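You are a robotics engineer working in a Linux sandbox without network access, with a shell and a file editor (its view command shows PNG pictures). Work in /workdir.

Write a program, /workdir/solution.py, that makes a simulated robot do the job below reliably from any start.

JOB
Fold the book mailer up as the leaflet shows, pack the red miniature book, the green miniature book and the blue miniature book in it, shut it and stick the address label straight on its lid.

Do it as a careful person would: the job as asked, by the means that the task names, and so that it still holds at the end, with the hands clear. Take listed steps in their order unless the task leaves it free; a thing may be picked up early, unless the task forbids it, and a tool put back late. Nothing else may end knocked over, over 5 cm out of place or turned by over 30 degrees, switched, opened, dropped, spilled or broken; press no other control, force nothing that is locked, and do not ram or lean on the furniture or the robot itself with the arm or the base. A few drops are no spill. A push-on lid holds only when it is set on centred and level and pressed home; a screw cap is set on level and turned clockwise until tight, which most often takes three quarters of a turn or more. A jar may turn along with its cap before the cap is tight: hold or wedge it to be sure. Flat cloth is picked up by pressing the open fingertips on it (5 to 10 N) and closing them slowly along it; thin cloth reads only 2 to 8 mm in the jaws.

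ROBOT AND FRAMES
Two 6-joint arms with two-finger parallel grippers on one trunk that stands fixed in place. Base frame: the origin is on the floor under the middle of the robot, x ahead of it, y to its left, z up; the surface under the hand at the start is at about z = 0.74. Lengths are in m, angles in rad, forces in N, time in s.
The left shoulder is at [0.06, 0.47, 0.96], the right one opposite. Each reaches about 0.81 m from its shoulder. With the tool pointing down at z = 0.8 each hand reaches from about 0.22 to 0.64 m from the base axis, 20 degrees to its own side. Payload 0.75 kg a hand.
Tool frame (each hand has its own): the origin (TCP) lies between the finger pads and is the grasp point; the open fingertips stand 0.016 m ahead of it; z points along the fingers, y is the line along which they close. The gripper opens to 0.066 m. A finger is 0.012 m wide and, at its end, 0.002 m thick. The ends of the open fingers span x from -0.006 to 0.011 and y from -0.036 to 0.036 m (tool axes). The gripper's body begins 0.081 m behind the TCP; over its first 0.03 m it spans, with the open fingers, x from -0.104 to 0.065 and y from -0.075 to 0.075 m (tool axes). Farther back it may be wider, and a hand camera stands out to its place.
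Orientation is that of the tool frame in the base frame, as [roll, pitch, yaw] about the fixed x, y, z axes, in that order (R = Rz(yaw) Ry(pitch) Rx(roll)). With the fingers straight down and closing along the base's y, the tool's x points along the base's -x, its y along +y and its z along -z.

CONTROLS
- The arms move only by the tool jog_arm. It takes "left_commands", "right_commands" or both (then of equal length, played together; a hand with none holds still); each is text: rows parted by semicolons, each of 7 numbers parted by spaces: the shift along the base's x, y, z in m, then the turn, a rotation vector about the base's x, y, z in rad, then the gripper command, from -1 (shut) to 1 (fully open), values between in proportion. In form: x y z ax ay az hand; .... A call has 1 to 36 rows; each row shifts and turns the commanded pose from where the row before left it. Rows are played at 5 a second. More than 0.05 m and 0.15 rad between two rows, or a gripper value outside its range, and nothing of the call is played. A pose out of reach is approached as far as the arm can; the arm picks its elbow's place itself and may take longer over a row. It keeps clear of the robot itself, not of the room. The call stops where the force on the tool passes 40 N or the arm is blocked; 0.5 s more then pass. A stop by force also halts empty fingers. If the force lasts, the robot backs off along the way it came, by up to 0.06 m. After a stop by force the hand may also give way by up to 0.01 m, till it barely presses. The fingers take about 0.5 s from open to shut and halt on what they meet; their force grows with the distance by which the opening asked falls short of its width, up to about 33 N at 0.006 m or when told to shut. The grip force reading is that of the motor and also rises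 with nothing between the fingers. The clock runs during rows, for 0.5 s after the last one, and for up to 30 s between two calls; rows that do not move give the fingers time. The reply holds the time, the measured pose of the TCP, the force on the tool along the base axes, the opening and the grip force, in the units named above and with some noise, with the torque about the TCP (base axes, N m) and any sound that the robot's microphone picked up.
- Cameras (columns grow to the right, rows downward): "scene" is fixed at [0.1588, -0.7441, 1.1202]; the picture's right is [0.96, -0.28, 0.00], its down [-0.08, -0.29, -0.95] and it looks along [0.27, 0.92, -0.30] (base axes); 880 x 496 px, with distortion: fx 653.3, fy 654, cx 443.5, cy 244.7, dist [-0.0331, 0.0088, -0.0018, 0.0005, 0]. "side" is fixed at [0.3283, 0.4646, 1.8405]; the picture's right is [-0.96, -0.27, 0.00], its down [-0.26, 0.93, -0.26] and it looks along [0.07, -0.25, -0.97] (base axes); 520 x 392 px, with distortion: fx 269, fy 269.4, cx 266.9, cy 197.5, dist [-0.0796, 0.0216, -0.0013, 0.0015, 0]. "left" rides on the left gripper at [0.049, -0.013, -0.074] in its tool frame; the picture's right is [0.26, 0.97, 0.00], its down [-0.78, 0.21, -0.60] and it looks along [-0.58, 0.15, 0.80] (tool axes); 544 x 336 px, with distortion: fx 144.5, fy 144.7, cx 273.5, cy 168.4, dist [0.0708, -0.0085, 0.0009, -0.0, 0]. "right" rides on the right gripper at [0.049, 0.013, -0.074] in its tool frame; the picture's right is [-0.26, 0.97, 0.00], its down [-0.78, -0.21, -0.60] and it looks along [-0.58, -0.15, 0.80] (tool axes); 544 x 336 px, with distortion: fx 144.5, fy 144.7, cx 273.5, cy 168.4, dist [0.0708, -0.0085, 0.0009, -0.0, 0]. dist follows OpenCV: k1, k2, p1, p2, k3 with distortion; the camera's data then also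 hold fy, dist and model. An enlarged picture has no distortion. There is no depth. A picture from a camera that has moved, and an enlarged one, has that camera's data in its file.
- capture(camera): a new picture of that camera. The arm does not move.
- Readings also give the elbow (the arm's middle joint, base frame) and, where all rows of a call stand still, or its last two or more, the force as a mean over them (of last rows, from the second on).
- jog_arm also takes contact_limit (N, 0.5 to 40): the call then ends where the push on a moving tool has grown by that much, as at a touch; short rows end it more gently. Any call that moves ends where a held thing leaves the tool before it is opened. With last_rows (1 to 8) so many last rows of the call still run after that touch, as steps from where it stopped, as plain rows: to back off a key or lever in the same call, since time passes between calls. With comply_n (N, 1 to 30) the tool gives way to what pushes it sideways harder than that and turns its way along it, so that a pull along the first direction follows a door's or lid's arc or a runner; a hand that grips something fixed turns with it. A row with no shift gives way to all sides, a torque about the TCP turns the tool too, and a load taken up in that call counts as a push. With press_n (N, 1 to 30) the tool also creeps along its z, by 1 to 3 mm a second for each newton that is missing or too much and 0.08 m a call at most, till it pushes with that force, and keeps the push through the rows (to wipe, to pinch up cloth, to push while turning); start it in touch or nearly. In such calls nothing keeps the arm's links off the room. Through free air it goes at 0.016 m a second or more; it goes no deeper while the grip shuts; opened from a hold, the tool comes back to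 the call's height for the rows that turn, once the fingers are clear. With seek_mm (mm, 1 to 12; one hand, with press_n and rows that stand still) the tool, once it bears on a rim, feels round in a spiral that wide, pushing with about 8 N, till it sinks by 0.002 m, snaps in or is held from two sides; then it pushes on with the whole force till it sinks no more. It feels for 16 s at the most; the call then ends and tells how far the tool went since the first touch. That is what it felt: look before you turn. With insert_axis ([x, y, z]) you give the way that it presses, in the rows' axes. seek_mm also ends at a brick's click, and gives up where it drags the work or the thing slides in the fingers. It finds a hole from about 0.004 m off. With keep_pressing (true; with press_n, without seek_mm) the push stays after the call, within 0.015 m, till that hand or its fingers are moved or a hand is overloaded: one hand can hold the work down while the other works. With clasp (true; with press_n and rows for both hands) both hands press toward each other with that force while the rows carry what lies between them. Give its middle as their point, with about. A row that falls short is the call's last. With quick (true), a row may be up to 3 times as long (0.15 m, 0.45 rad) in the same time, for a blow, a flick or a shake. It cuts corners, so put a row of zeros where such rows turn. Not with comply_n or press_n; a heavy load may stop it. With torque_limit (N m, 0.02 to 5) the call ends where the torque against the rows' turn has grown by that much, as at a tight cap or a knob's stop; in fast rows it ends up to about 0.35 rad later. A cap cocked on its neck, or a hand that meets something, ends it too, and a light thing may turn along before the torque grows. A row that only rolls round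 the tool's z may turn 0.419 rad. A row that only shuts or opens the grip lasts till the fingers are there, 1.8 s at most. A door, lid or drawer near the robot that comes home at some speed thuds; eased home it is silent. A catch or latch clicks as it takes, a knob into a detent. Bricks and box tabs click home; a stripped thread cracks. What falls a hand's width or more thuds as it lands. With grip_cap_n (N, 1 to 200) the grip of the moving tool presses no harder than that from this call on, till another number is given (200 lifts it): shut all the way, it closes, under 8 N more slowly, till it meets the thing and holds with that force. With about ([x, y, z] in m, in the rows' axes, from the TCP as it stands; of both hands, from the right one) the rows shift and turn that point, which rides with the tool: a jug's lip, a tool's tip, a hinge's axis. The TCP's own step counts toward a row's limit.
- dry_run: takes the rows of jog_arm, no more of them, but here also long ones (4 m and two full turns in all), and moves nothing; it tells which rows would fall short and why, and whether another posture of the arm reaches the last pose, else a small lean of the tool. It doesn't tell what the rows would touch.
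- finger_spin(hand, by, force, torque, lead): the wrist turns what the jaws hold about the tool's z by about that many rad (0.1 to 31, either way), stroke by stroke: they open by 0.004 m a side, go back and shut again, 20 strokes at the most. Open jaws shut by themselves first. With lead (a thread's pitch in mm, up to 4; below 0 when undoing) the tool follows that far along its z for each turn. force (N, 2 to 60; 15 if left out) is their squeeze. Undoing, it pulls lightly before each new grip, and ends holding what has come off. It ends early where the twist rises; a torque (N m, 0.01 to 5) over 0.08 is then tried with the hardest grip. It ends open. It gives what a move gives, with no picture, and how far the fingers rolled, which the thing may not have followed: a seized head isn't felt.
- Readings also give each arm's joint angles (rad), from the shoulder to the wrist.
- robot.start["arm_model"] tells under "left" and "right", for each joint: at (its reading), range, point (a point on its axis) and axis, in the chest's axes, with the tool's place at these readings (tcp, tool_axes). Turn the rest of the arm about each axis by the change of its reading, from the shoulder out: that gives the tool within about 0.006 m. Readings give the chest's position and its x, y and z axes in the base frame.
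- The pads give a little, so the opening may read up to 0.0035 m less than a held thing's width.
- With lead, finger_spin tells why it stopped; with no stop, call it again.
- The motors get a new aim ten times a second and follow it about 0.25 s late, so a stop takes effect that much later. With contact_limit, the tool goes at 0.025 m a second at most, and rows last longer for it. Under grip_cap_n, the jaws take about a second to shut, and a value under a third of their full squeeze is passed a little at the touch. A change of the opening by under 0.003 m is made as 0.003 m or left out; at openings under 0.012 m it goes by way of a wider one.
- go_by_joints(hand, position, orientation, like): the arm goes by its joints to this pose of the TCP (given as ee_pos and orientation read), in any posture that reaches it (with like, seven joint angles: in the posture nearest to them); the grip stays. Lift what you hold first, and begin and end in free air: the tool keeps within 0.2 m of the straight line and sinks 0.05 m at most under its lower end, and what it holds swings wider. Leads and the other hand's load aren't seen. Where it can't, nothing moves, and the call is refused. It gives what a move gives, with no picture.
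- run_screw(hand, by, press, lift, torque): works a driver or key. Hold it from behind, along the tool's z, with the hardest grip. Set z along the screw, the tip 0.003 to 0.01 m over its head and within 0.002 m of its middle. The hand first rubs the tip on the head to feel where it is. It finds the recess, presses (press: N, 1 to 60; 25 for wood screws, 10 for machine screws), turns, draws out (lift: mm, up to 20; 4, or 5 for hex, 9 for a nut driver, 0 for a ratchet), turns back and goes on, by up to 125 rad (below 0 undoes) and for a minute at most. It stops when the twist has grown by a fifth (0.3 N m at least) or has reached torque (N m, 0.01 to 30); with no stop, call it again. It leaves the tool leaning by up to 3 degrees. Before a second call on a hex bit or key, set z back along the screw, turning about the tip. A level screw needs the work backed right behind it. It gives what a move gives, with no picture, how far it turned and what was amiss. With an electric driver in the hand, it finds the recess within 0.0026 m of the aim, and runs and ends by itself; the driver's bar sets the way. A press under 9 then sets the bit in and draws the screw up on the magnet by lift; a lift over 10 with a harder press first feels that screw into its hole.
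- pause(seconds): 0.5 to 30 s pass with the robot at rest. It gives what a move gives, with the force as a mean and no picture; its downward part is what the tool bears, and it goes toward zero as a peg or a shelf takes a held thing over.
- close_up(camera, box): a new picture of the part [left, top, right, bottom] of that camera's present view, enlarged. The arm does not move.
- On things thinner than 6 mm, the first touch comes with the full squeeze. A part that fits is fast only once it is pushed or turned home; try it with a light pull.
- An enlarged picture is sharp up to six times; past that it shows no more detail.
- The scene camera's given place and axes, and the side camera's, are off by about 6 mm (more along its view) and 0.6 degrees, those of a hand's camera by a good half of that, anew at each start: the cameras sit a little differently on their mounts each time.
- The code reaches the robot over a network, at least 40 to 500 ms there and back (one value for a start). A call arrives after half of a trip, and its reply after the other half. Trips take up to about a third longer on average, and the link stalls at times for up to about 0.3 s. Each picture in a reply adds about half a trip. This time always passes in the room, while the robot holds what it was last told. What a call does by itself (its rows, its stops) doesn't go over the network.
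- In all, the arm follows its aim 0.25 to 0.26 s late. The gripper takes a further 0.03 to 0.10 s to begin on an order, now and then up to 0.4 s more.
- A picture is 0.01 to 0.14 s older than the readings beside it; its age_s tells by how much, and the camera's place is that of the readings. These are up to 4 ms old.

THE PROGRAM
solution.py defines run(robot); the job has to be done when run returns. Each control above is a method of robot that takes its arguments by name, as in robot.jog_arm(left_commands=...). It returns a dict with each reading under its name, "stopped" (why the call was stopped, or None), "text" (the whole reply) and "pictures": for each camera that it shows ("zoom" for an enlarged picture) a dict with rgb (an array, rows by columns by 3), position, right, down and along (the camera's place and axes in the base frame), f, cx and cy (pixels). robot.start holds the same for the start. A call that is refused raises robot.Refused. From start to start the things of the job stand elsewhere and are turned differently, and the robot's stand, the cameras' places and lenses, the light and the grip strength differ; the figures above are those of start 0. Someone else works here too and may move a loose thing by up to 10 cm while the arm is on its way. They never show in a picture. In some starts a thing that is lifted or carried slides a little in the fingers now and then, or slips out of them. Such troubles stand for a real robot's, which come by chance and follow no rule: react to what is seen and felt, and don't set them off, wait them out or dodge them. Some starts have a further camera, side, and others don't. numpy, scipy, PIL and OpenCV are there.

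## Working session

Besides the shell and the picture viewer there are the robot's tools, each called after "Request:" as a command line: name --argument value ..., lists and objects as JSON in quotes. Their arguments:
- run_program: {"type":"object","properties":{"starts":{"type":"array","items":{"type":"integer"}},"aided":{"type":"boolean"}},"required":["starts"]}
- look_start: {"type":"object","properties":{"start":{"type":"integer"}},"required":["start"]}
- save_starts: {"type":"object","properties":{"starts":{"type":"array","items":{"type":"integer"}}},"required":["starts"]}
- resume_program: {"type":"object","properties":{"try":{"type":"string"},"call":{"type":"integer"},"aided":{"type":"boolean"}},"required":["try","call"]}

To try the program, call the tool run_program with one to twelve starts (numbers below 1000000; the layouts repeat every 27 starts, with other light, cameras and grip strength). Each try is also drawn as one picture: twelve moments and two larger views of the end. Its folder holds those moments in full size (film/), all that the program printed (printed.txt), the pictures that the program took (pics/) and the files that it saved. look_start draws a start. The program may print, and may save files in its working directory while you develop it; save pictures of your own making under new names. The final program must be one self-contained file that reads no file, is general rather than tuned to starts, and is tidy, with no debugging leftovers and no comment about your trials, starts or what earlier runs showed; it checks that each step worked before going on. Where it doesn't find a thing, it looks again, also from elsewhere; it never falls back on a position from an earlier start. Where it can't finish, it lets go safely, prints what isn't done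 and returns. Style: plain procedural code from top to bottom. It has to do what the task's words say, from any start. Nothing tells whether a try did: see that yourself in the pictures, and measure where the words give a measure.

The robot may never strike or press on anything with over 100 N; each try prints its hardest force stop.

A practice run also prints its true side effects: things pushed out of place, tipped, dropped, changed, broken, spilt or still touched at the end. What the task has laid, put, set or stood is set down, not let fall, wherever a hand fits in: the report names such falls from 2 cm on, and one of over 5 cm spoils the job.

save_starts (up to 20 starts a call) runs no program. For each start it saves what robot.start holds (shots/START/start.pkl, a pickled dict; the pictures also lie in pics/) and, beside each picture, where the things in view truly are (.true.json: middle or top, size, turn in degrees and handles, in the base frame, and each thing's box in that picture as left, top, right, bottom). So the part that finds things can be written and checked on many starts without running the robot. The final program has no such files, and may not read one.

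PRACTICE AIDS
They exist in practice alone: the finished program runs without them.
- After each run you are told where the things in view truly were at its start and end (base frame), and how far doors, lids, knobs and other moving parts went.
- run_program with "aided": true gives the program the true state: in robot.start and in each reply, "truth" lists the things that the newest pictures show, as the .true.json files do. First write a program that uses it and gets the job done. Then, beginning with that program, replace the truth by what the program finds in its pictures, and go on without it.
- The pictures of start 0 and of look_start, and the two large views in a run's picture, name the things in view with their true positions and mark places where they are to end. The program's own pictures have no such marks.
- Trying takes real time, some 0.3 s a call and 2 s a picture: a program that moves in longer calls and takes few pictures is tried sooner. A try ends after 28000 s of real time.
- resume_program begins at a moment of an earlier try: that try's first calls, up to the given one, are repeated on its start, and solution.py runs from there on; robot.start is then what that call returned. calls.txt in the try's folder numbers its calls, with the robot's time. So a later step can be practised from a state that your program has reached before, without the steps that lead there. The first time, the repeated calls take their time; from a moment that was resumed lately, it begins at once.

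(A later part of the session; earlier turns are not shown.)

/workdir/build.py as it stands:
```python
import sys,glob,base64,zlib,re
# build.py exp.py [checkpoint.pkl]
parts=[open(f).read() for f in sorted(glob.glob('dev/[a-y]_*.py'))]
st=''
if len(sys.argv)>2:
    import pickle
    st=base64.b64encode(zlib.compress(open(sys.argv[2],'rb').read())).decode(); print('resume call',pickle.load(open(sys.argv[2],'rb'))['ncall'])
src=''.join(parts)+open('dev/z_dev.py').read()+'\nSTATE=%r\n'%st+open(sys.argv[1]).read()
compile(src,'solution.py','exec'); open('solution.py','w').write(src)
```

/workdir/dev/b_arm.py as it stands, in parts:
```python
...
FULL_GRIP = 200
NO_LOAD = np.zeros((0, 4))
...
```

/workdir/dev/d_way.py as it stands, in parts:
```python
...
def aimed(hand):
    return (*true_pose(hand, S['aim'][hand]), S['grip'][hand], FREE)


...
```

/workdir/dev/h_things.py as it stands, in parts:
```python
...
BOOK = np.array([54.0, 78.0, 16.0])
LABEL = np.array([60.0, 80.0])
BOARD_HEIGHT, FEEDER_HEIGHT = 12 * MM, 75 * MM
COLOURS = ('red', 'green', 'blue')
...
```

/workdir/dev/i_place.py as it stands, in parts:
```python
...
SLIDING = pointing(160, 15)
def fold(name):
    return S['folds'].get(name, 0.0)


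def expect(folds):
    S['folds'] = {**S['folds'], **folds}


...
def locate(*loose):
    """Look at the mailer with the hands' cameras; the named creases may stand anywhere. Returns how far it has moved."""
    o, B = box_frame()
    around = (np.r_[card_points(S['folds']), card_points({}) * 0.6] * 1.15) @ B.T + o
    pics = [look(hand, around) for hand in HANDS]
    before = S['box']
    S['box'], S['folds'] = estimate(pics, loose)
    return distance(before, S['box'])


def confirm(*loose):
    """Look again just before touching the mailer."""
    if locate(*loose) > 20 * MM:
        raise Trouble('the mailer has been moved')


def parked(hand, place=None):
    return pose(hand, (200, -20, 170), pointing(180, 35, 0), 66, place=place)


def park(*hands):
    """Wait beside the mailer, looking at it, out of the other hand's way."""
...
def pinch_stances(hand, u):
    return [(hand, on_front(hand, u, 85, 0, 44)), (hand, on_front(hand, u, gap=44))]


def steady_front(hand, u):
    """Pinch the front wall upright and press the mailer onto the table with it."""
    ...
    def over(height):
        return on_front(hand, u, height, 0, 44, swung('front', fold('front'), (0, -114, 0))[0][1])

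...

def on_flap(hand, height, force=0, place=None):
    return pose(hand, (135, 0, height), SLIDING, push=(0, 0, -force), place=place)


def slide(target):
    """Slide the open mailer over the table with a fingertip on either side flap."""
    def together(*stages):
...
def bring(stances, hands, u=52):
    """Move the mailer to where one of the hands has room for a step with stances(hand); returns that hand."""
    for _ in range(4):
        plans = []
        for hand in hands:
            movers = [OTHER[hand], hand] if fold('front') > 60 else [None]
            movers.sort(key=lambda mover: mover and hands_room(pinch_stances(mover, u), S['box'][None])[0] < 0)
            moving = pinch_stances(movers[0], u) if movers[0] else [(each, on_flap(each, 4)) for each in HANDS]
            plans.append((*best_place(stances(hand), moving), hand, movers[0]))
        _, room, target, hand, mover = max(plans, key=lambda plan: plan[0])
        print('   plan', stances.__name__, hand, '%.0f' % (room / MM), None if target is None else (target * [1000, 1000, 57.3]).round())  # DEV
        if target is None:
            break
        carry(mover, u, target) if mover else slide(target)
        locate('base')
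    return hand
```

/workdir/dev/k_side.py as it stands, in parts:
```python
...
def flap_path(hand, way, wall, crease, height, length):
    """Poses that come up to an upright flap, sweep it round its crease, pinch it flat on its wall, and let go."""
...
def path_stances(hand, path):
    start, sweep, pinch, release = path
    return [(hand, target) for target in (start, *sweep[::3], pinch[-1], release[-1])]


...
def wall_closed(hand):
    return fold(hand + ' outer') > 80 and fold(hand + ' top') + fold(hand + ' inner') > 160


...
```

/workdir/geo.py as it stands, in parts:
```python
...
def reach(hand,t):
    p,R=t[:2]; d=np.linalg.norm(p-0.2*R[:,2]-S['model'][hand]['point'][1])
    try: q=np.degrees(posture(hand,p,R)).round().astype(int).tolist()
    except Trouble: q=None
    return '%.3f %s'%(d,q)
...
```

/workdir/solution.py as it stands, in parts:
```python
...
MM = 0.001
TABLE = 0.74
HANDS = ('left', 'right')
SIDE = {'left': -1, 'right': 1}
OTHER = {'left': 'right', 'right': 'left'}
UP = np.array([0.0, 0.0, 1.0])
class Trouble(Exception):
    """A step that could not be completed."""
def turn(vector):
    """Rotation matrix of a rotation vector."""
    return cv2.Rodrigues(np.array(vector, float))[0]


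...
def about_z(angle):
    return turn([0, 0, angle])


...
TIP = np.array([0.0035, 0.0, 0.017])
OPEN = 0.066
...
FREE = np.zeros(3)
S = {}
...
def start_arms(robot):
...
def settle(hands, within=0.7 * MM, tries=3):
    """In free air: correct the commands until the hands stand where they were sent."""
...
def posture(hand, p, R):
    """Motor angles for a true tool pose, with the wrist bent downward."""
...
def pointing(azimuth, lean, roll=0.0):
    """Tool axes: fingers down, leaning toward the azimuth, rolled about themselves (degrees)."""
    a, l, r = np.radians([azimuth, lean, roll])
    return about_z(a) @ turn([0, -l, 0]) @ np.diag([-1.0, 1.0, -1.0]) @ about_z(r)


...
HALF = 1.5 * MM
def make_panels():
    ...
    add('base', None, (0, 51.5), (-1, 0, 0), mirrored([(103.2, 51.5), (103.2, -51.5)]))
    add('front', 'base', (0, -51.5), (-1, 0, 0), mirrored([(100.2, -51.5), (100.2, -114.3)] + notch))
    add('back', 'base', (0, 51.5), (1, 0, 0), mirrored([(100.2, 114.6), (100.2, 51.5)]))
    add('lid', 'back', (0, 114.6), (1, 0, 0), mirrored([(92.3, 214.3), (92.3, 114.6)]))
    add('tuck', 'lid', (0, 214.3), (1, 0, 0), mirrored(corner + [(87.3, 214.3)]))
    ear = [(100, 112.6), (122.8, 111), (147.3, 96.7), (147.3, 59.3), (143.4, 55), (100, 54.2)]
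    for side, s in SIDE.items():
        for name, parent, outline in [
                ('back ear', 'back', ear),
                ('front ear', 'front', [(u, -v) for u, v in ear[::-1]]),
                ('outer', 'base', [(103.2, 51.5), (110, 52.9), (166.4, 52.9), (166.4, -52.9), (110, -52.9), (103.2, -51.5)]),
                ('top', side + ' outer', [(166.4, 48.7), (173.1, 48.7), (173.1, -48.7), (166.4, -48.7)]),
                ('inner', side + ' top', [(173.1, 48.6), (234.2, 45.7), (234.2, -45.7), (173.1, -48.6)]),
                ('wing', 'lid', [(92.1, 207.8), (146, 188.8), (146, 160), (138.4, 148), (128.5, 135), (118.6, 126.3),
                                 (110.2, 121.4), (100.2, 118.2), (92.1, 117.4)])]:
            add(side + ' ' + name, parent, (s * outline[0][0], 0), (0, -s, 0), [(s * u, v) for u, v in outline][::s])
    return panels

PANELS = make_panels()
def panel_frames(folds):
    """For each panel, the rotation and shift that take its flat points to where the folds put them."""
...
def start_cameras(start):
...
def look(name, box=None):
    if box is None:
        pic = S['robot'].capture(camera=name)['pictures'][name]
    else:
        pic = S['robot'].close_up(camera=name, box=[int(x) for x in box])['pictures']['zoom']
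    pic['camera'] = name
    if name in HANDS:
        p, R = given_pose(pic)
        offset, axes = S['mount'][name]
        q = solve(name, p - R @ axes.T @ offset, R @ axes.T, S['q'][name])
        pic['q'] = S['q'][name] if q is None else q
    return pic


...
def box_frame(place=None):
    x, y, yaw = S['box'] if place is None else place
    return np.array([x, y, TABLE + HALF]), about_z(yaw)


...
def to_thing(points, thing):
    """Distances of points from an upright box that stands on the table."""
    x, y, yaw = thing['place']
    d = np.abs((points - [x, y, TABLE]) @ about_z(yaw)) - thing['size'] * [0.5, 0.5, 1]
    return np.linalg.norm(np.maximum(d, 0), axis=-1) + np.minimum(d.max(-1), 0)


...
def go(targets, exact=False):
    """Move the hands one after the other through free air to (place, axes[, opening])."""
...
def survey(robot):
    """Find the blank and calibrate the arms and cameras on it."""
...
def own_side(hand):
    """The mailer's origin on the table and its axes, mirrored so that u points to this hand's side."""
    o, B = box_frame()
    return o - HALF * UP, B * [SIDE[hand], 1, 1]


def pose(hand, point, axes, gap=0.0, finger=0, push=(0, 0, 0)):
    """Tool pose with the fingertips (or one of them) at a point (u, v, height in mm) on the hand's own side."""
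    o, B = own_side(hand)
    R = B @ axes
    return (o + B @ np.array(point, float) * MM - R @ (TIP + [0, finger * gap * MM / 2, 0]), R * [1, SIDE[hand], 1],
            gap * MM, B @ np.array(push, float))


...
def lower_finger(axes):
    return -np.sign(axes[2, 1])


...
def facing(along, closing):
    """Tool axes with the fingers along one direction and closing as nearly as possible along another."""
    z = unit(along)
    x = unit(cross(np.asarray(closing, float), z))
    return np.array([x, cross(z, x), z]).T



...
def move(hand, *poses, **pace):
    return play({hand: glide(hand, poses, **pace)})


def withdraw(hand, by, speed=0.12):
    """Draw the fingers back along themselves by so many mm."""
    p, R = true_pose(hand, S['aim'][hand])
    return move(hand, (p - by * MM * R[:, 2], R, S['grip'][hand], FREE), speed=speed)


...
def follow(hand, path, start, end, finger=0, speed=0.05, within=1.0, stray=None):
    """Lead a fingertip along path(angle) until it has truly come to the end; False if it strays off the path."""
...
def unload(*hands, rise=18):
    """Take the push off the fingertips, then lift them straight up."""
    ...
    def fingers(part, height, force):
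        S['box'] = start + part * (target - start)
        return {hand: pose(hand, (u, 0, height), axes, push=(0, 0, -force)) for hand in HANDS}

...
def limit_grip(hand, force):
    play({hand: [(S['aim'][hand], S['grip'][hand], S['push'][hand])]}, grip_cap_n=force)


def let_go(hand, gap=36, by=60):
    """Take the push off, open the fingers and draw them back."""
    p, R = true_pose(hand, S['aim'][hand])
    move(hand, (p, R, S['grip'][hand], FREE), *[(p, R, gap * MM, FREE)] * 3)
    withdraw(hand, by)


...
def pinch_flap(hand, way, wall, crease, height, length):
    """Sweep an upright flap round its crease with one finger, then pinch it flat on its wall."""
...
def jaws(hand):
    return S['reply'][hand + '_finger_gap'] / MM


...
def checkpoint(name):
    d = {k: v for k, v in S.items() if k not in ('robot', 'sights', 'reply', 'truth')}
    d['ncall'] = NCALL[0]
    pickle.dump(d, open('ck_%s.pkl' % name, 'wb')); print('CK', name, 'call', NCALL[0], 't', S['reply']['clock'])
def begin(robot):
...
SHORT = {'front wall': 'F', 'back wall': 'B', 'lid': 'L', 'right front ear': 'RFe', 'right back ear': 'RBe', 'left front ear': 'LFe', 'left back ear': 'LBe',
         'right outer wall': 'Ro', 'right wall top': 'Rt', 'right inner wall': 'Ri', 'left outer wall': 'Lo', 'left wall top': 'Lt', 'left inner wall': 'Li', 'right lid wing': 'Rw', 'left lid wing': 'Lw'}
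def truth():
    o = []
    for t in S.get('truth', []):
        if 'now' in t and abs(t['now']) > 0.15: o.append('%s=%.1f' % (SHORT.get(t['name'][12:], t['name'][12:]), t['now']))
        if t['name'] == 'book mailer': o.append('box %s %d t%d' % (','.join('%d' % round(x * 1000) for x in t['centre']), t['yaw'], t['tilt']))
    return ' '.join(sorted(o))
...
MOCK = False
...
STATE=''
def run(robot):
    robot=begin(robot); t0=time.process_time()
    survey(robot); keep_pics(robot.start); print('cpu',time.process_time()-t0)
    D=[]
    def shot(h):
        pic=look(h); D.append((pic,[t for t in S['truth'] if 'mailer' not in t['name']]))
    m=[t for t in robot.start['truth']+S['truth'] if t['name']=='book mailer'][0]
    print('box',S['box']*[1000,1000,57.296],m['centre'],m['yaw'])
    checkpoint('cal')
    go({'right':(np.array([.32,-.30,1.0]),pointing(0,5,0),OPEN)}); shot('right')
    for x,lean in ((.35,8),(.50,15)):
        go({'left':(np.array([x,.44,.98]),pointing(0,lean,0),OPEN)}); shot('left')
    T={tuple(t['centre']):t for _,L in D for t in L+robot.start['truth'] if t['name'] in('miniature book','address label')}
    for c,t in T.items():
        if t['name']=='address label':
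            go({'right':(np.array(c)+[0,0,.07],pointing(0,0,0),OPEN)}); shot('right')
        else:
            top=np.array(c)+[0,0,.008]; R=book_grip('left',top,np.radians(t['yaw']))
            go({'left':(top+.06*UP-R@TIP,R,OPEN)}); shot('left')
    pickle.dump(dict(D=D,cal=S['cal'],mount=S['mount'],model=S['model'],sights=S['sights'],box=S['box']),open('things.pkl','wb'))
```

```bash
cd /workdir && python3 - <<'E'
s=open('/workdir/dev/i_place.py').read()
s=s.replace('''def on_flap(hand, height, force=0, place=None):
    return pose(hand, (135, 0, height), SLIDING, push=(0, 0, -force), place=place)


def slide(target):
    """Slide the open mailer over the table with a fingertip on either side flap."""''','''def on_flap(hand, height, force=0, place=None):
    return pose(hand, (85, 0, height + 62) if fold('lid') > 70 else (135, 0, height), SLIDING, push=(0, 0, -force), place=place)


def slide(target):
    """Slide the mailer over the table with a fingertip on either side flap, or on either end of the shut lid."""''')
s=s.replace("if fold('front') > 60 else [None]","if fold('front') > 60 and fold('lid') < 70 else [None]")
open('/workdir/dev/i_place.py','w').write(s)
E
cat > dev/l_pack.py <<'E'


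# ---------------------------------------------------------------- packing the books

PACKING_LEAN = 18
SLOTS = {'red': 58, 'green': -58, 'blue': 0}
BOOK_VIEWS = [(0.36, 0.44, 8), (0.48, 0.46, 20), (0.30, 0.56, 0), (0.42, 0.28, 20)]


def comfortable(hand, p, R):
    """Whether a tool pose lies well within the arm's reach."""
    try:
        q = posture(hand, p, R)
    except Trouble:
        return False
    return np.linalg.norm(p - 0.2 * R[:, 2] - S['model'][hand]['point'][1]) < 0.585 and q[4] > 0.2 and abs(q[5]) < 2.98


def book_top(place):
    """The height of a book's top, by what it lies on."""
    if to_thing(np.r_[place[:2], TABLE], dict(place=S['box'], size=np.array([0.19, 0.1, 0.01]))) < 0:
        return TABLE + 2 * HALF + BOOK[2] * MM
    on_board = 'board' not in S['things'] or to_thing(np.r_[place[:2], TABLE], S['things']['board']) < 0
    return TABLE + BOARD_HEIGHT * on_board + BOOK[2] * MM


def note_book(colour, place):
    S['things'][colour] = dict(place=place, size=np.r_[BOOK[:2] * MM, book_top(place) - TABLE])


def see_book(pics, colour, middle, reach):
    """Look for a book in pictures and note where it lies; False if it is not seen."""
    place = middle
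    for within in (reach, 0.02):
        place = find_rectangle(pics, colour, BOOK[:2], book_top(place), place[:2], within)
        if place is None:
            return False
    note_book(colour, place)
    return True


def find_books(wanted):
    """Look over the table, from several places if need be, till the wanted books are found."""
    pics = []
    for hand, (x, y, lean) in [('left', view) for view in BOOK_VIEWS] + [('right', (0.36, -0.1, 15)), ('left', (0.3, 0.12, 0))]:
        if hand == 'right' or y < 0.2:
            park(OTHER[hand])
        go({hand: (np.array([x, y, 1.0]), pointing(0, lean), OPEN)})
        pics.append(look(hand))
        if len(pics) > 1:
            wanted = [colour for colour in wanted if not see_book(pics, colour, np.array([0.48, 0.25]), np.array([0.32, 0.5]))]
        if not wanted:
            return
    raise Trouble('the %s book was not found' % wanted[0])


def note_board():
    """The board that the books lie on in a row."""
    middles = np.array([S['things'][colour]['place'][:2] for colour in COLOURS])
    along = np.linalg.svd(middles - middles.mean(0))[2][0]
    S['things']['board'] = dict(place=np.r_[middles.mean(0), np.arctan2(along[1], along[0])], size=np.array([0.32, 0.12, BOARD_HEIGHT]))


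def book_grip(top, yaw):
    """A hand and its tool's axes across a book, as near as the arm allows to those that it is packed with."""
    ways = [(abs(lean - PACKING_LEAN) + 1.2 * abs(skew) + 2 * abs(tilt), end, lean, skew, tilt) for end in (90, -90)
            for lean in (18, 24, 12, 6, 0) for skew in (0, 5, -5, 10, -10) for tilt in (0, 5, -5)]
    for hand in HANDS:
        for _, end, lean, skew, tilt in sorted(ways):
            azimuth = np.degrees(yaw) + end + skew
            R = turn(about_z(np.radians(azimuth))[:, 0] * np.radians(tilt)) @ pointing(azimuth, lean, 180)
            if all(comfortable(hand, top + height * MM * UP - R @ TIP, R) for height in (-10, 60)):
                return hand, R
    raise Trouble('a book is out of reach')


def take_book(colour, depth):
    """Pick a book up across its width, with the fingertips so many mm below its top; returns the hand."""
    def at(height, gap=OPEN):
        return top + height * MM * UP - R @ TIP, R, gap, FREE

    for _ in range(4):
        place = S['things'][colour]['place']
        top = np.r_[place[:2], book_top(place)]
        hand, R = book_grip(top, place[2])
        go({hand: at(60)})
        if not see_book([look(hand)], colour, place, 0.13):
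            find_books([colour])
        elif np.linalg.norm(S['things'][colour]['place'][:2] - place[:2]) < 15 * MM:
            break
    place = S['things'].pop(colour)['place']
    top = np.r_[place[:2], book_top(place)]
    hand, R = book_grip(top, place[2])
    move(hand, at(8), speed=0.1)
    settle([hand])
    move(hand, at(-depth), speed=0.04)
    settle([hand], tries=1)
    limit_grip(hand, 14)
    move(hand, *[at(-depth, 0)] * 5, at(15, 0), speed=0.05)
    move(hand, at(45, 0), speed=0.15)
    print('   grip %s %.1f' % (colour, jaws(hand)))  # DEV
    if not 45 < jaws(hand) < 59:
        raise Trouble('the %s book is not in the hand' % colour)
    S['load'][hand] = np.array([[*(R.T @ (about_z(place[2]) @ [x, y, depth - 8]) + TIP / MM), 13] for x in (-17, 17) for y in (-29, 0, 29)]) * MM
    return hand


def in_mailer(hand, u, height, gap, force=0):
    """A pose in the open mailer; u counts to the right for either hand."""
    return pose(hand, (u * SIDE[hand], 4, height), pointing(90, PACKING_LEAN, 180), gap, push=(0, 0, -force))


def pack_stances(hand):
    return [(hand, in_mailer(hand, u, height, 54)) for u in (-32, 32) for height in (10, 100)]


def lay_book(hand, u, depth):
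    """Set the held book down on the mailer's floor and let go of it."""
    rest = 3 + BOOK[2] - depth
    go({hand: in_mailer(hand, u, 100, 0)})
    if locate() > 3 * MM:
        go({hand: in_mailer(hand, u, 100, 0)})
    if jaws(hand) < 45:
        raise Trouble('the book has slipped out')
    move(hand, in_mailer(hand, u, rest + 24, 0), speed=0.08)
    settle([hand])
    move(hand, in_mailer(hand, u, rest, 0), in_mailer(hand, u, rest, 0, 3), speed=0.04)
    S['load'][hand] = NO_LOAD
    move(hand, *[in_mailer(hand, u, rest + 1, 61)] * 3, in_mailer(hand, u, 32, 61), speed=0.06)
    limit_grip(hand, FULL_GRIP)


def push_book(hand, start, end):
    """Push a book along the mailer's floor with the shut fingers."""
    side = np.sign(end)
    behind = -side * (BOOK[0] / 2 + 6)
    move(hand, *[in_mailer(hand, start + behind * 1.3, 32, 0)] * 3, in_mailer(hand, start + behind * 1.3, 10, 0), speed=0.08)
    settle([hand], tries=1)
    follow(hand, lambda u: in_mailer(hand, side * u + behind, 10, 0), abs(start) - 8, abs(end), speed=0.04)
    move(hand, in_mailer(hand, end + behind * 1.3, 30, 0), speed=0.08)


def in_box_frame(place):
    """A place (x, y, turn) as u, v in mm and a turn in degrees from square, on the mailer."""
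    o, B = box_frame()
    u, v, _ = (np.r_[place[:2], 0] - o) @ B / MM
    return u, v, (np.degrees(place[2] - S['box'][2]) + 90) % 180 - 90


def pack_book(colour):
    """Lay a book in its place on the mailer's floor: the first two at the ends, the last between them."""
    slot = SLOTS[colour]
    depth = 10 if slot else 7
    if colour not in S['things']:
        find_books([colour])
    bring(pack_stances, ['left'])
    park('right')
    if 'left' in S['pinch']:
        let_go('left')
    hand = take_book(colour, depth)
    lay_book(hand, slot * 28 / 58, depth)
    if slot:
        push_book(hand, slot * 28 / 58, slot)
    move(hand, in_mailer(hand, 0, 60, 0), in_mailer(hand, 0, 110, 66), speed=0.15)
    locate()
    if not see_book([look(hand)], colour, S['box'], 0.1):
        raise Trouble('the %s book is not in the mailer' % colour)
    print('   packed', colour, np.round(in_box_frame(S['things'].pop(colour)['place']), 1))  # DEV
    S['packed'].append(colour)
E
cat > dev/m_shut.py <<'E'


# ---------------------------------------------------------------- shutting the mailer


def on_top(name, lid, tuck, u, beyond, off=0.0):
    """A point (u, v, height) on the outside of the lid or the tuck, so many mm beyond the crease between them."""
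    R, t = panel_frames({'back': 90, 'lid': lid, 'tuck': tuck})[name]
    return R @ [u, 214.3 + beyond, -2 - off] + t / MM + 1.5 * UP


def wing_path(hand):
    return flap_path(hand, 1, on_top('lid', fold('lid'), 0, 0, -50)[1], 92, 114, 54)


def wing_stances(hand):
    return pinch_stances(OTHER[hand], -20) + path_stances(hand, wing_path(hand))


def fold_wing(hand):
    """Fold a wing of the lid right over, so that it stays in."""
    bring(wing_stances, [hand], -20)
    steady_front(OTHER[hand], -20)
    pinch_flap(hand, lambda: wing_path(hand))
    expect({hand + ' wing': 102})
    park(hand, OTHER[hand])
    locate(hand + ' wing', 'lid')


def round_wing(hand, d, gap):
    return pose(hand, on_top('lid', fold('lid'), 0, 92, -42, -d), pointing(100, 42, 180), gap)


def set_wing(hand):
    """Take the wing loosely between the fingers, so that it stands square to the lid."""
    go({hand: round_wing(hand, 85, 44)}, True)
    confirm()
    move(hand, round_wing(hand, 85, 44), round_wing(hand, 40, 44), speed=0.06)
    settle([hand])
    move(hand, *[round_wing(hand, 40, gap) for gap in (20, 5, 5, 5, 5, 20, 30, 30)], round_wing(hand, 85, 30), speed=0.08)
    expect({hand + ' wing': 90})


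def on_wall(hand, height, force=0):
    return pose(hand, (100.5, -5, height), pointing(180, 43, 90), push=(0, 0, -force))


def press_wall(hand):
    """Hold the mailer down by the top of a side wall, clear of the lid."""
    go({hand: on_wall(hand, 95)}, True)
    move(hand, on_wall(hand, 70), speed=0.06)
    settle([hand])
    move(hand, on_wall(hand, 66, 3), on_wall(hand, 66, 16), speed=0.04)


def round_tuck(hand, lid, tuck, gap=0, d=27):
    r = turn([np.radians(lid + tuck), 0, 0])
    along = r @ pointing(180, np.interp(lid + tuck, [0, 40], [16, 5]))[:, 2]
    return pose(hand, on_top('tuck', lid, tuck, 25, d, -2), facing(along, r @ (0, -1, 0)), gap)


def crease_tuck(hand):
    """Take the tuck between the fingers from above and turn it over toward the robot."""
    go({hand: round_tuck(hand, fold('lid'), fold('tuck'), 36, 80)}, True)
    confirm()
    lid, tuck = fold('lid'), fold('tuck')
    move(hand, round_tuck(hand, lid, tuck, 36, 80), *[round_tuck(hand, lid, tuck, gap) for gap in (36, 15, 0, 0, 0)], speed=0.08)
    move(hand, *[round_tuck(hand, lid + f * (-12 - lid), tuck + f * (106 - tuck)) for f in np.linspace(0.1, 1, 10)], speed=0.08)
    move(hand, *[round_tuck(hand, *x) for x in [(-8, 90), (-4, 70), (0, 53, 8), (0, 53, 30), (0, 53, 30), (0, 53, 30, 80)]], speed=0.08)
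    expect({'lid': 0, 'tuck': 53})
    park(hand)
    locate('tuck', 'lid')
    if fold('tuck') < 38:
        raise Trouble('the tuck has not folded')


def over_lid(hand, lid, gap, back, lean=0.0, force=0, off=0):
    """The pose with the far finger on the lid, so far back from the tuck's crease."""
    along = turn([np.radians(lean), 0, 0]) @ pointing(180, 14 - 0.4 * lean)[:, 2]
    return pose(hand, on_top('lid', lid, 0, 20, -back, off), facing(along, (0, -1, 0)), gap, -1, (0, 0, -force))


def lid_pinched(hand, lid, tuck=122):
    """The pose that pinches lid and tuck together at their crease, so that the tuck points in behind the front wall."""
    lean = np.interp(lid, [27, 70], [0, 26])
    slope = np.radians(lid - lean)
    corner = np.radians(180 - tuck) - slope
    d = np.interp(lid, [10, 50], [30, 22])
    back = d * np.cos(corner) / np.cos(slope)
    return over_lid(hand, lid, back * np.sin(slope) + d * np.sin(corner) + 3, back, lean)


def shut_lid(hand):
    """Lead the tuck in behind the front wall and press the lid home."""
    go({hand: over_lid(hand, fold('lid'), 44, -48, off=4)}, True)
    confirm('lid')
    lid = fold('lid')
    move(hand, over_lid(hand, lid, 44, -48, off=4), over_lid(hand, lid, 44, 3, off=3), over_lid(hand, lid + 2, 44, 20), speed=0.04)
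    move(hand, over_lid(hand, lid + 6, 36, 22), *[lid_pinched(hand, lid + 10)] * 2, speed=0.03)
    if lid < 30:
        follow(hand, lambda angle: lid_pinched(hand, angle), lid + 10, 45, -1, within=4)
    follow(hand, lambda angle: lid_pinched(hand, angle), max(45, lid + 10), 75, -1, within=2)
    move(hand, *[over_lid(hand, 76, 44, 33, 26, 2)] * 4)
    move(hand, *[over_lid(hand, *x) for x in [(77, 54, 32, 12, 2), (78, 66, 30, 6, 2), (90, 66, 28, 6, 3), (90, 66, 28, 6, 14)]], speed=0.04)
    expect({'lid': 90, 'tuck': 90})
    unload(hand, rise=50)


def lid_stances(hand):
    holder = OTHER[hand]
    return label_stances('right') + [(each, round_wing(each, d, 44)) for each in HANDS for d in (40, 85)] + [
        (holder, on_wall(holder, 66)), (holder, on_wall(holder, 95))] + [(hand, target) for target in (
            round_tuck(hand, 0, 0, 36, 80), round_tuck(hand, -6, 53), round_tuck(hand, -12, 106), round_tuck(hand, 0, 53, 30, 80),
            over_lid(hand, 0, 44, -48), lid_pinched(hand, 45), lid_pinched(hand, 80), over_lid(hand, 90, 66, 28, 6))]


def close_lid():
    """Square the wings, fold the tuck and shut the lid, while one hand holds the mailer down."""
    hand = bring(lid_stances, HANDS)
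    holder = OTHER[hand]
    park(*HANDS)
    upright = fold('lid') < 25
    if upright:
        set_wing(holder)
    press_wall(holder)
    if fold('tuck') < 38:
        crease_tuck(hand)
    if upright:
        set_wing(hand)
    shut_lid(hand)
    unload(holder, rise=50)
    park(*HANDS)
    locate('lid', 'tuck')
E
cat > dev/n_label.py <<'E'


# ---------------------------------------------------------------- the label

LABEL_VIEWS = [(0.32, -0.30, 5), (0.26, -0.24, 0), (0.38, -0.38, 10), (0.42, -0.22, 15)]
LABEL_CORNER = np.array([21.0, -34.0])
LABEL_AT = 8


def see_label(pic, middle, reach):
    """Look for the label on its feeder and note where they are; False if it is not seen."""
    place = find_rectangle([pic], 'white', LABEL, TABLE + FEEDER_HEIGHT, middle, reach)
    if place is not None:
        body = place + np.r_[about_z(place[2])[:2, 1] * 43 * MM, 0]
        S['things'].update(label=dict(place=place, size=np.r_[LABEL * MM, FEEDER_HEIGHT]),
                           feeder=dict(place=body, size=np.array([0.12, 0.118, FEEDER_HEIGHT])))
    return place is not None


def find_label():
    for x, y, lean in LABEL_VIEWS:
        go({'right': (np.array([x, y, 1.0]), pointing(0, lean), OPEN)})
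        if see_label(look('right'), (0.36, -0.33), 0.2):
            return
    raise Trouble('the label was not found')


def label_grip(place):
    """The fingertips' place on the label's free corner, the tool's axes, and its heading relative to the label."""
    corner = np.r_[place[:2], TABLE + FEEDER_HEIGHT] + about_z(place[2]) @ np.r_[LABEL_CORNER, 0] * MM
    ways = [(abs(heading - 176) + abs(pitch - 12), heading, pitch) for heading in range(151, 192, 5) for pitch in range(6, 37, 3)]
    for _, heading, pitch in sorted(ways):
        R = pointing(np.degrees(place[2]) + heading, 90 - pitch, 90)
        if all(comfortable('right', corner - R @ TIP + shift, R) for shift in (0 * UP, -45 * MM * R[:, 2], 60 * MM * UP)):
            return corner, R, heading
    raise Trouble('the label is out of reach')


def take_label():
    """Peel the label off its feeder by the free corner; returns the tool's heading relative to it."""
    def at(back=0, up=0, gap=24):
        return corner - back * MM * R[:, 2] + up * MM * UP - R @ TIP, R, gap * MM, FREE

    place = S['things']['label']['place']
    go({'right': (np.r_[place[:2] - [0.02, 0], TABLE + 0.16], pointing(0, 0), OPEN)})
    if not see_label(look('right'), place[:2], 0.13):
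        find_label()
    corner, R, heading = label_grip(S['things']['label']['place'])
    print('   label grip', heading, R[2, 2].round(2))  # DEV
    go({'right': at(45)}, True)
    snap('right')  # DEV
    move('right', at(), speed=0.04)
    settle(['right'])
    move('right', at(gap=8), *[at(gap=0)] * 3, at(0, 30, 0), speed=0.03)
    move('right', at(0, 60, 0), speed=0.08)
    snap('right')  # DEV
    del S['things']['label']
    return heading


def with_label(heading, height, gap=0, out=0):
    """The right hand's pose that holds the label over its place on the lid, or so far out to the side."""
    axes = pointing(heading, 76, 90)
    return pose('right', (LABEL_AT + LABEL_CORNER[0] - 3 + out, LABEL_CORNER[1] + 1, height), axes, gap, lower_finger(axes))


def on_label(u, v, height, force=0):
    return pose('left', (-u, v, height), pointing(150, 28, 60), push=(0, 0, -force))


def dab(v, height, gap, force=0):
    return pose('left', (-LABEL_AT - 3, v, height), pointing(90, 14, 180), gap, push=(0, 0, -force))


def label_stances(hand):
    return [(hand, with_label(176, *x)) for x in [(125,), (84,), (84, 12, 45)]] + [('left', target) for target in (
        on_label(-40, 30, 120), on_label(3, 32, 65), dab(35, 90, 40), dab(-33, 64, 40))]


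def stick_label():
    """Lay the label on the lid, far end first, and press it on all over."""
    bring(label_stances, ['right'])
    park('left')
    heading = take_label()
    S['load']['right'] = np.array([[-40, 0, 35, 45]]) * MM
    go({'right': with_label(heading, 125)})
    S['load']['right'] = NO_LOAD
    go({'left': on_label(-40, 30, 120)})
    locate()
    move('right', with_label(heading, 105))
    settle(['right'])
    snap('left', 'right')  # DEV
    move('right', with_label(heading, 84), speed=0.02)
    move('left', on_label(3, 32, 80), on_label(3, 32, 66), on_label(3, 32, 65, 8), speed=0.05)
    move('right', *[with_label(heading, 84, 12)] * 3, with_label(heading, 84, 12, 40), speed=0.02)
    unload('left', rise=40)
    park('right')
    go({'left': dab(35, 90, 40)}, True)
    snap('left')  # DEV
    for gap in (38, 0):
        move('left', *[dab(v, height, gap, force) for v in np.linspace(35, -33, 6)
                       for height, force in [(72, 0), (64, 0), (64, 10), (64, 10), (64, 0), (72, 0)]], dab(-33, 90, gap), speed=0.06)
    go({'left': dab(0, 130, 66)})
    snap('left')  # DEV
    S['labelled'] = True
    park(*HANDS)
E
cat > dev/y_run.py <<'E'


# ---------------------------------------------------------------- the job


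def next_step():
    """What is to be done next, by how the mailer was last seen: a name, a function and its arguments."""
    if not any(wall_closed(hand) for hand in HANDS):
        if fold('back') < 22:
            return 'raise the back wall', raise_back
        if fold('front') < 65:
            return 'raise the front wall', raise_front
        if fold('back') < 65:
            return 'crease the back wall', crease_back
    for hand in HANDS:
        if wall_closed(hand):
            continue
        if fold(hand + ' outer') > 25:
            return 'roll the %s wall in' % hand, roll_flap, hand
        for wall in ('back', 'front'):
            if fold('%s %s ear' % (hand, wall)) < 78:
                return 'fold the %s %s ear in' % (hand, wall), fold_ear, hand, wall
        return 'raise the %s wall' % hand, raise_flap, hand
    for colour in COLOURS:
        if colour not in S['packed']:
            return 'pack the %s book' % colour, pack_book, colour
    for hand in HANDS:
        if fold(hand + ' wing') < 70:
            return 'fold the %s wing in' % hand, fold_wing, hand
    if fold('lid') < 84:
        return 'shut the lid', close_lid
    if not S['labelled']:
        return 'stick the label on', stick_label
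    return None


def back_off(hand):
    """From wherever a hand is: open it a little if it pinches, draw it back, and wait beside the mailer."""
    S['pinch'].pop(hand, None)
    S['load'][hand] = NO_LOAD
    pinching = jaws(hand) > 1.2 and S['grip'][hand] < (jaws(hand) + 2) * MM
    gap = min(jaws(hand) + 22, OPEN / MM) if pinching else S['grip'][hand] / MM
    for action in (lambda: limit_grip(hand, FULL_GRIP), lambda: let_go(hand, gap, 0), lambda: withdraw(hand, 60), lambda: park(hand)):
        try:
            action()
        except (Trouble, S['robot'].Refused) as trouble:
            print('the %s hand, backing off: %s' % (hand, trouble))


def stand_back():
    """Take both hands off the work and look at it afresh."""
    for hand in sorted(HANDS, key=lambda hand: hand in S['pinch']):
        if np.linalg.norm(parked(hand)[0] - aimed(hand)[0]) > 25 * MM:
            back_off(hand)


def start_job(robot):
    start_arms(robot)
    start_cameras(robot.start)
    S.update(things={}, folds={}, packed=[], labelled=False)
    survey()
    S['nearest'] = S['box'][0] - 0.05
    find_label()
    find_books(COLOURS)
    note_board()


def work():
    """Do step after step, each a few times if need be, till the job is done."""
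    tries = {}
    while next_step():
        name, step, *arguments = next_step()
        tries[name] = tries.get(name, 0) + 1
        if tries[name] > TRIES:
            raise Trouble('could not ' + name)
        announce(name, tries[name])  # DEV
        try:
            step(*arguments)
        except (Trouble, S['robot'].Refused) as trouble:
            print('trying to %s: %s' % (name, trouble))
            stand_back()
            locate('base', 'back', 'front')


TRIES = 3
E
cat > dev/z_dev.py <<'E'

import pickle, base64, time, zlib
np.set_printoptions(precision=1, suppress=True, linewidth=200)
NCALL = [0]; MOCK = False; CHEAT = True; STOP = None; LOG = []; CLICKS = []
class Counted:
    def __init__(self, robot): self.r = robot; self.start = robot.start; self.Refused = robot.Refused
    def __getattr__(self, name):
        f = getattr(self.r, name)
        def call(**kw):
            NCALL[0] += 1
            out = f(**kw)
            if out.get('truth') is not None and name in ('capture', 'close_up'): S['truth'] = S.get('truth', []) + out['truth']
            t = [l[:120] for l in out['text'].split('\n') if l and not re.match(r'(clock|left_|right_|chest|stops so far|stopped|\w+ joints allow)', l)]
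            if t and name not in ('capture', 'close_up'): print('   TEXT', NCALL[0], t)
            return out
        return call
def slim(S): return {k: ({n: {a: (b if a != 'rgb' else np.broadcast_to(np.uint8(0), b.shape).shape) for a, b in l.items() if a not in ('card', 'redness', 'light')} for n, l in v.items()} if k == 'lens' else v)
                     for k, v in S.items() if k not in ('robot', 'sights', 'reply', 'truth')}
def unslim():
    for l in S['lens'].values(): l['rgb'] = np.zeros(l['rgb'], 'u1')
def checkpoint(name):
    d = slim(S); d['ncall'] = NCALL[0]
    pickle.dump(d, open('ck_%s.pkl' % name, 'wb'))
def begin(robot):
    robot = Counted(robot)
    if STATE:
        S.update(pickle.loads(zlib.decompress(base64.b64decode(STATE)))); S['robot'] = robot; NCALL[0] = S['ncall']; unslim()
        S['reply'] = robot.start
        if 'left_finger_gap' not in robot.start: S['reply'] = {h + '_finger_gap': S['grip'][h] for h in HANDS}; S['reply']['clock'] = 0
    return robot
def announce(name, n):
    print('>> %s%s [%d, %ds]' % (name, '' if n == 1 else ' #%d' % n, NCALL[0], S['reply'].get('clock', 0)), where())
    if not MOCK: checkpoint('%03d' % NCALL[0])
    if STOP and STOP(name, n): raise SystemExit
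def where(): return '%d,%d,%d %s' % (*(S['box'] * [1000, 1000, 57.296]).round(), short({k: v for k, v in S['folds'].items() if not (k.split()[0] in HANDS and wall_closed(k.split()[0]) and 'wing' not in k)}))
def short(f): return ' '.join('%s=%.0f' % ('tilt' if k == 'base' else ''.join(w[0] for w in k.split()).upper(), v) for k, v in sorted(f.items()) if abs(v) > 2.5)
LOCAL = {'front': (0, -82.9), 'back': (0, 83.1), 'lid': (0, 164.5), 'base': (0, 0), 'tuck': (0, 242)}
for _n, _s in SIDE.items(): LOCAL.update({_n + ' outer': (135 * _s, 0), _n + ' top': (169.8 * _s, 0), _n + ' inner': (203.9 * _s, 0), _n + ' wing': (115.4 * _s, 164.3), _n + ' front ear': (122.5 * _s, -81.6), _n + ' back ear': (122.5 * _s, 81.6)})
def pname(t): return t['name'][12:].replace(' wall top', ' top').replace(' wall', '').replace('lid wing', 'wing').replace(' flap', '') or 'base'
def mapped(c):
    a, b = S['gauge']; return box_frame(a)[0] + about_z(a[2] - b[2]) @ (np.array(c) - box_frame(b)[0])
def true_state():
    T = list({t['name']: t for t in S.get('truth', []) if t['name'].startswith('book mailer') and 'centre' in t and pname(t) in LOCAL}.values())
    f = dict(S['folds']); f.update({pname(t): t['now'] for t in T if 'now' in t})
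    if len(T) < 3: print('   (no truth)'); return S['box'], f
    seen = [pname(t) for t in T]
    free = ['base'] + [k for k in PANELS if k != 'base' and (abs(f.get(k, 0) - 93) < 0.05 or k not in seen and any(PANELS[n]['parent'] == k for n in seen))]
    def res(x):
        F = panel_frames({**f, **dict(zip(free, x[3:]))}); o, B = box_frame(x[:3])
        return np.r_[np.concatenate([o + B @ (F[pname(t)][0] @ np.r_[LOCAL[pname(t)], 0] * MM + F[pname(t)][1]) - mapped(t['centre']) for t in T]), [(a - f.get(k, 0)) * 1e-5 for k, a in zip(free, x[3:])]]
    r = least_squares(res, np.r_[S['box'], [f.get(k, 0) for k in free]]); f.update(zip(free, r.x[3:]))
    if abs(f['base']) < 1: f['base'] = 0
    if np.abs(r.fun).max() > .004: print('   misfit %.0f' % (np.abs(r.fun).max() * 1000))
    return r.x[:3], f
def set_gauge():
    S['gauge'] = (S['box'], S['box']); S['truth'] = []; look('side'); S['gauge'] = (S['box'].copy(), true_state()[0])
def packed_pic(pic): return {k: (cv2.imencode('.png', v)[1] if k == 'rgb' else v) for k, v in pic.items() if k not in ('card', 'redness', 'light')}
def log(kind, pics, **more):
    import traceback
    with open('log.pkl', 'ab') as f:
        pickle.dump(dict(kind=kind, call=NCALL[0], pics=[packed_pic(p) for p in pics], box=S['box'], folds=dict(S['folds']), load=dict(S['load']), things=dict(S['things']),
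                         caller='/'.join(x.name for x in traceback.extract_stack() if x.name not in ('log', 'estimate', 'locate', 'run', 'work', '<module>', 'snap') and 'solution' in x.filename),
                         others=[t for t in S.get('truth', []) if 'mailer' not in t['name']], **more), f)
def snap(*cams):
    if MOCK: return
    S['truth'] = []; pics = [look(c) for c in cams]; log('snap', pics)
    for t in {t['name']: t for t in S['truth'] if t['name'] == 'address label'}.values():
        o, B = own_side('right'); print('    label', B.T @ (mapped(t['centre']) - o) * 1000, round(t['yaw'] - np.degrees(S['gauge'][1][2] - S['gauge'][0][2] + S['box'][2]), 1), t['tilt'])
_look = look; _locate = locate; _find_rectangle = find_rectangle
def locate(*loose):
    if MOCK: return 0
    S['truth'] = []
    return _locate(*loose)
def find_rectangle(pics, colour, size, z, middle, reach):
    place = _find_rectangle(pics, colour, size, z, middle, reach)
    if np.max(reach) > 0.03: log('find', pics, colour=colour, z=z, middle=middle, reach=reach, result=place)
    return place
def estimate(pics, loose):
    if len({t['name'] for t in S['truth'] if t['name'].startswith('book mailer') and 'centre' in t}) < 9 or len(loose) > 1: look('side')
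    true = true_state(); log('locate', pics, loose=loose, true=true)
    return true
E
sed -i "/print('      find'/d" dev/h_things.py
cat > exp/full.py <<'E'
def run(robot):
    robot = begin(robot)
    try:
        if not STATE:
            start_job(robot); set_gauge(); checkpoint('cal')
        work()
        print('DONE', where())
    except Trouble as trouble:
        print('not done:', trouble, where())
    except SystemExit: pass
    print('cpu %.0f' % time.process_time())
E
python3 build.py exp/full.py && wc -l solution.py
```

```text
2233 solution.py
```

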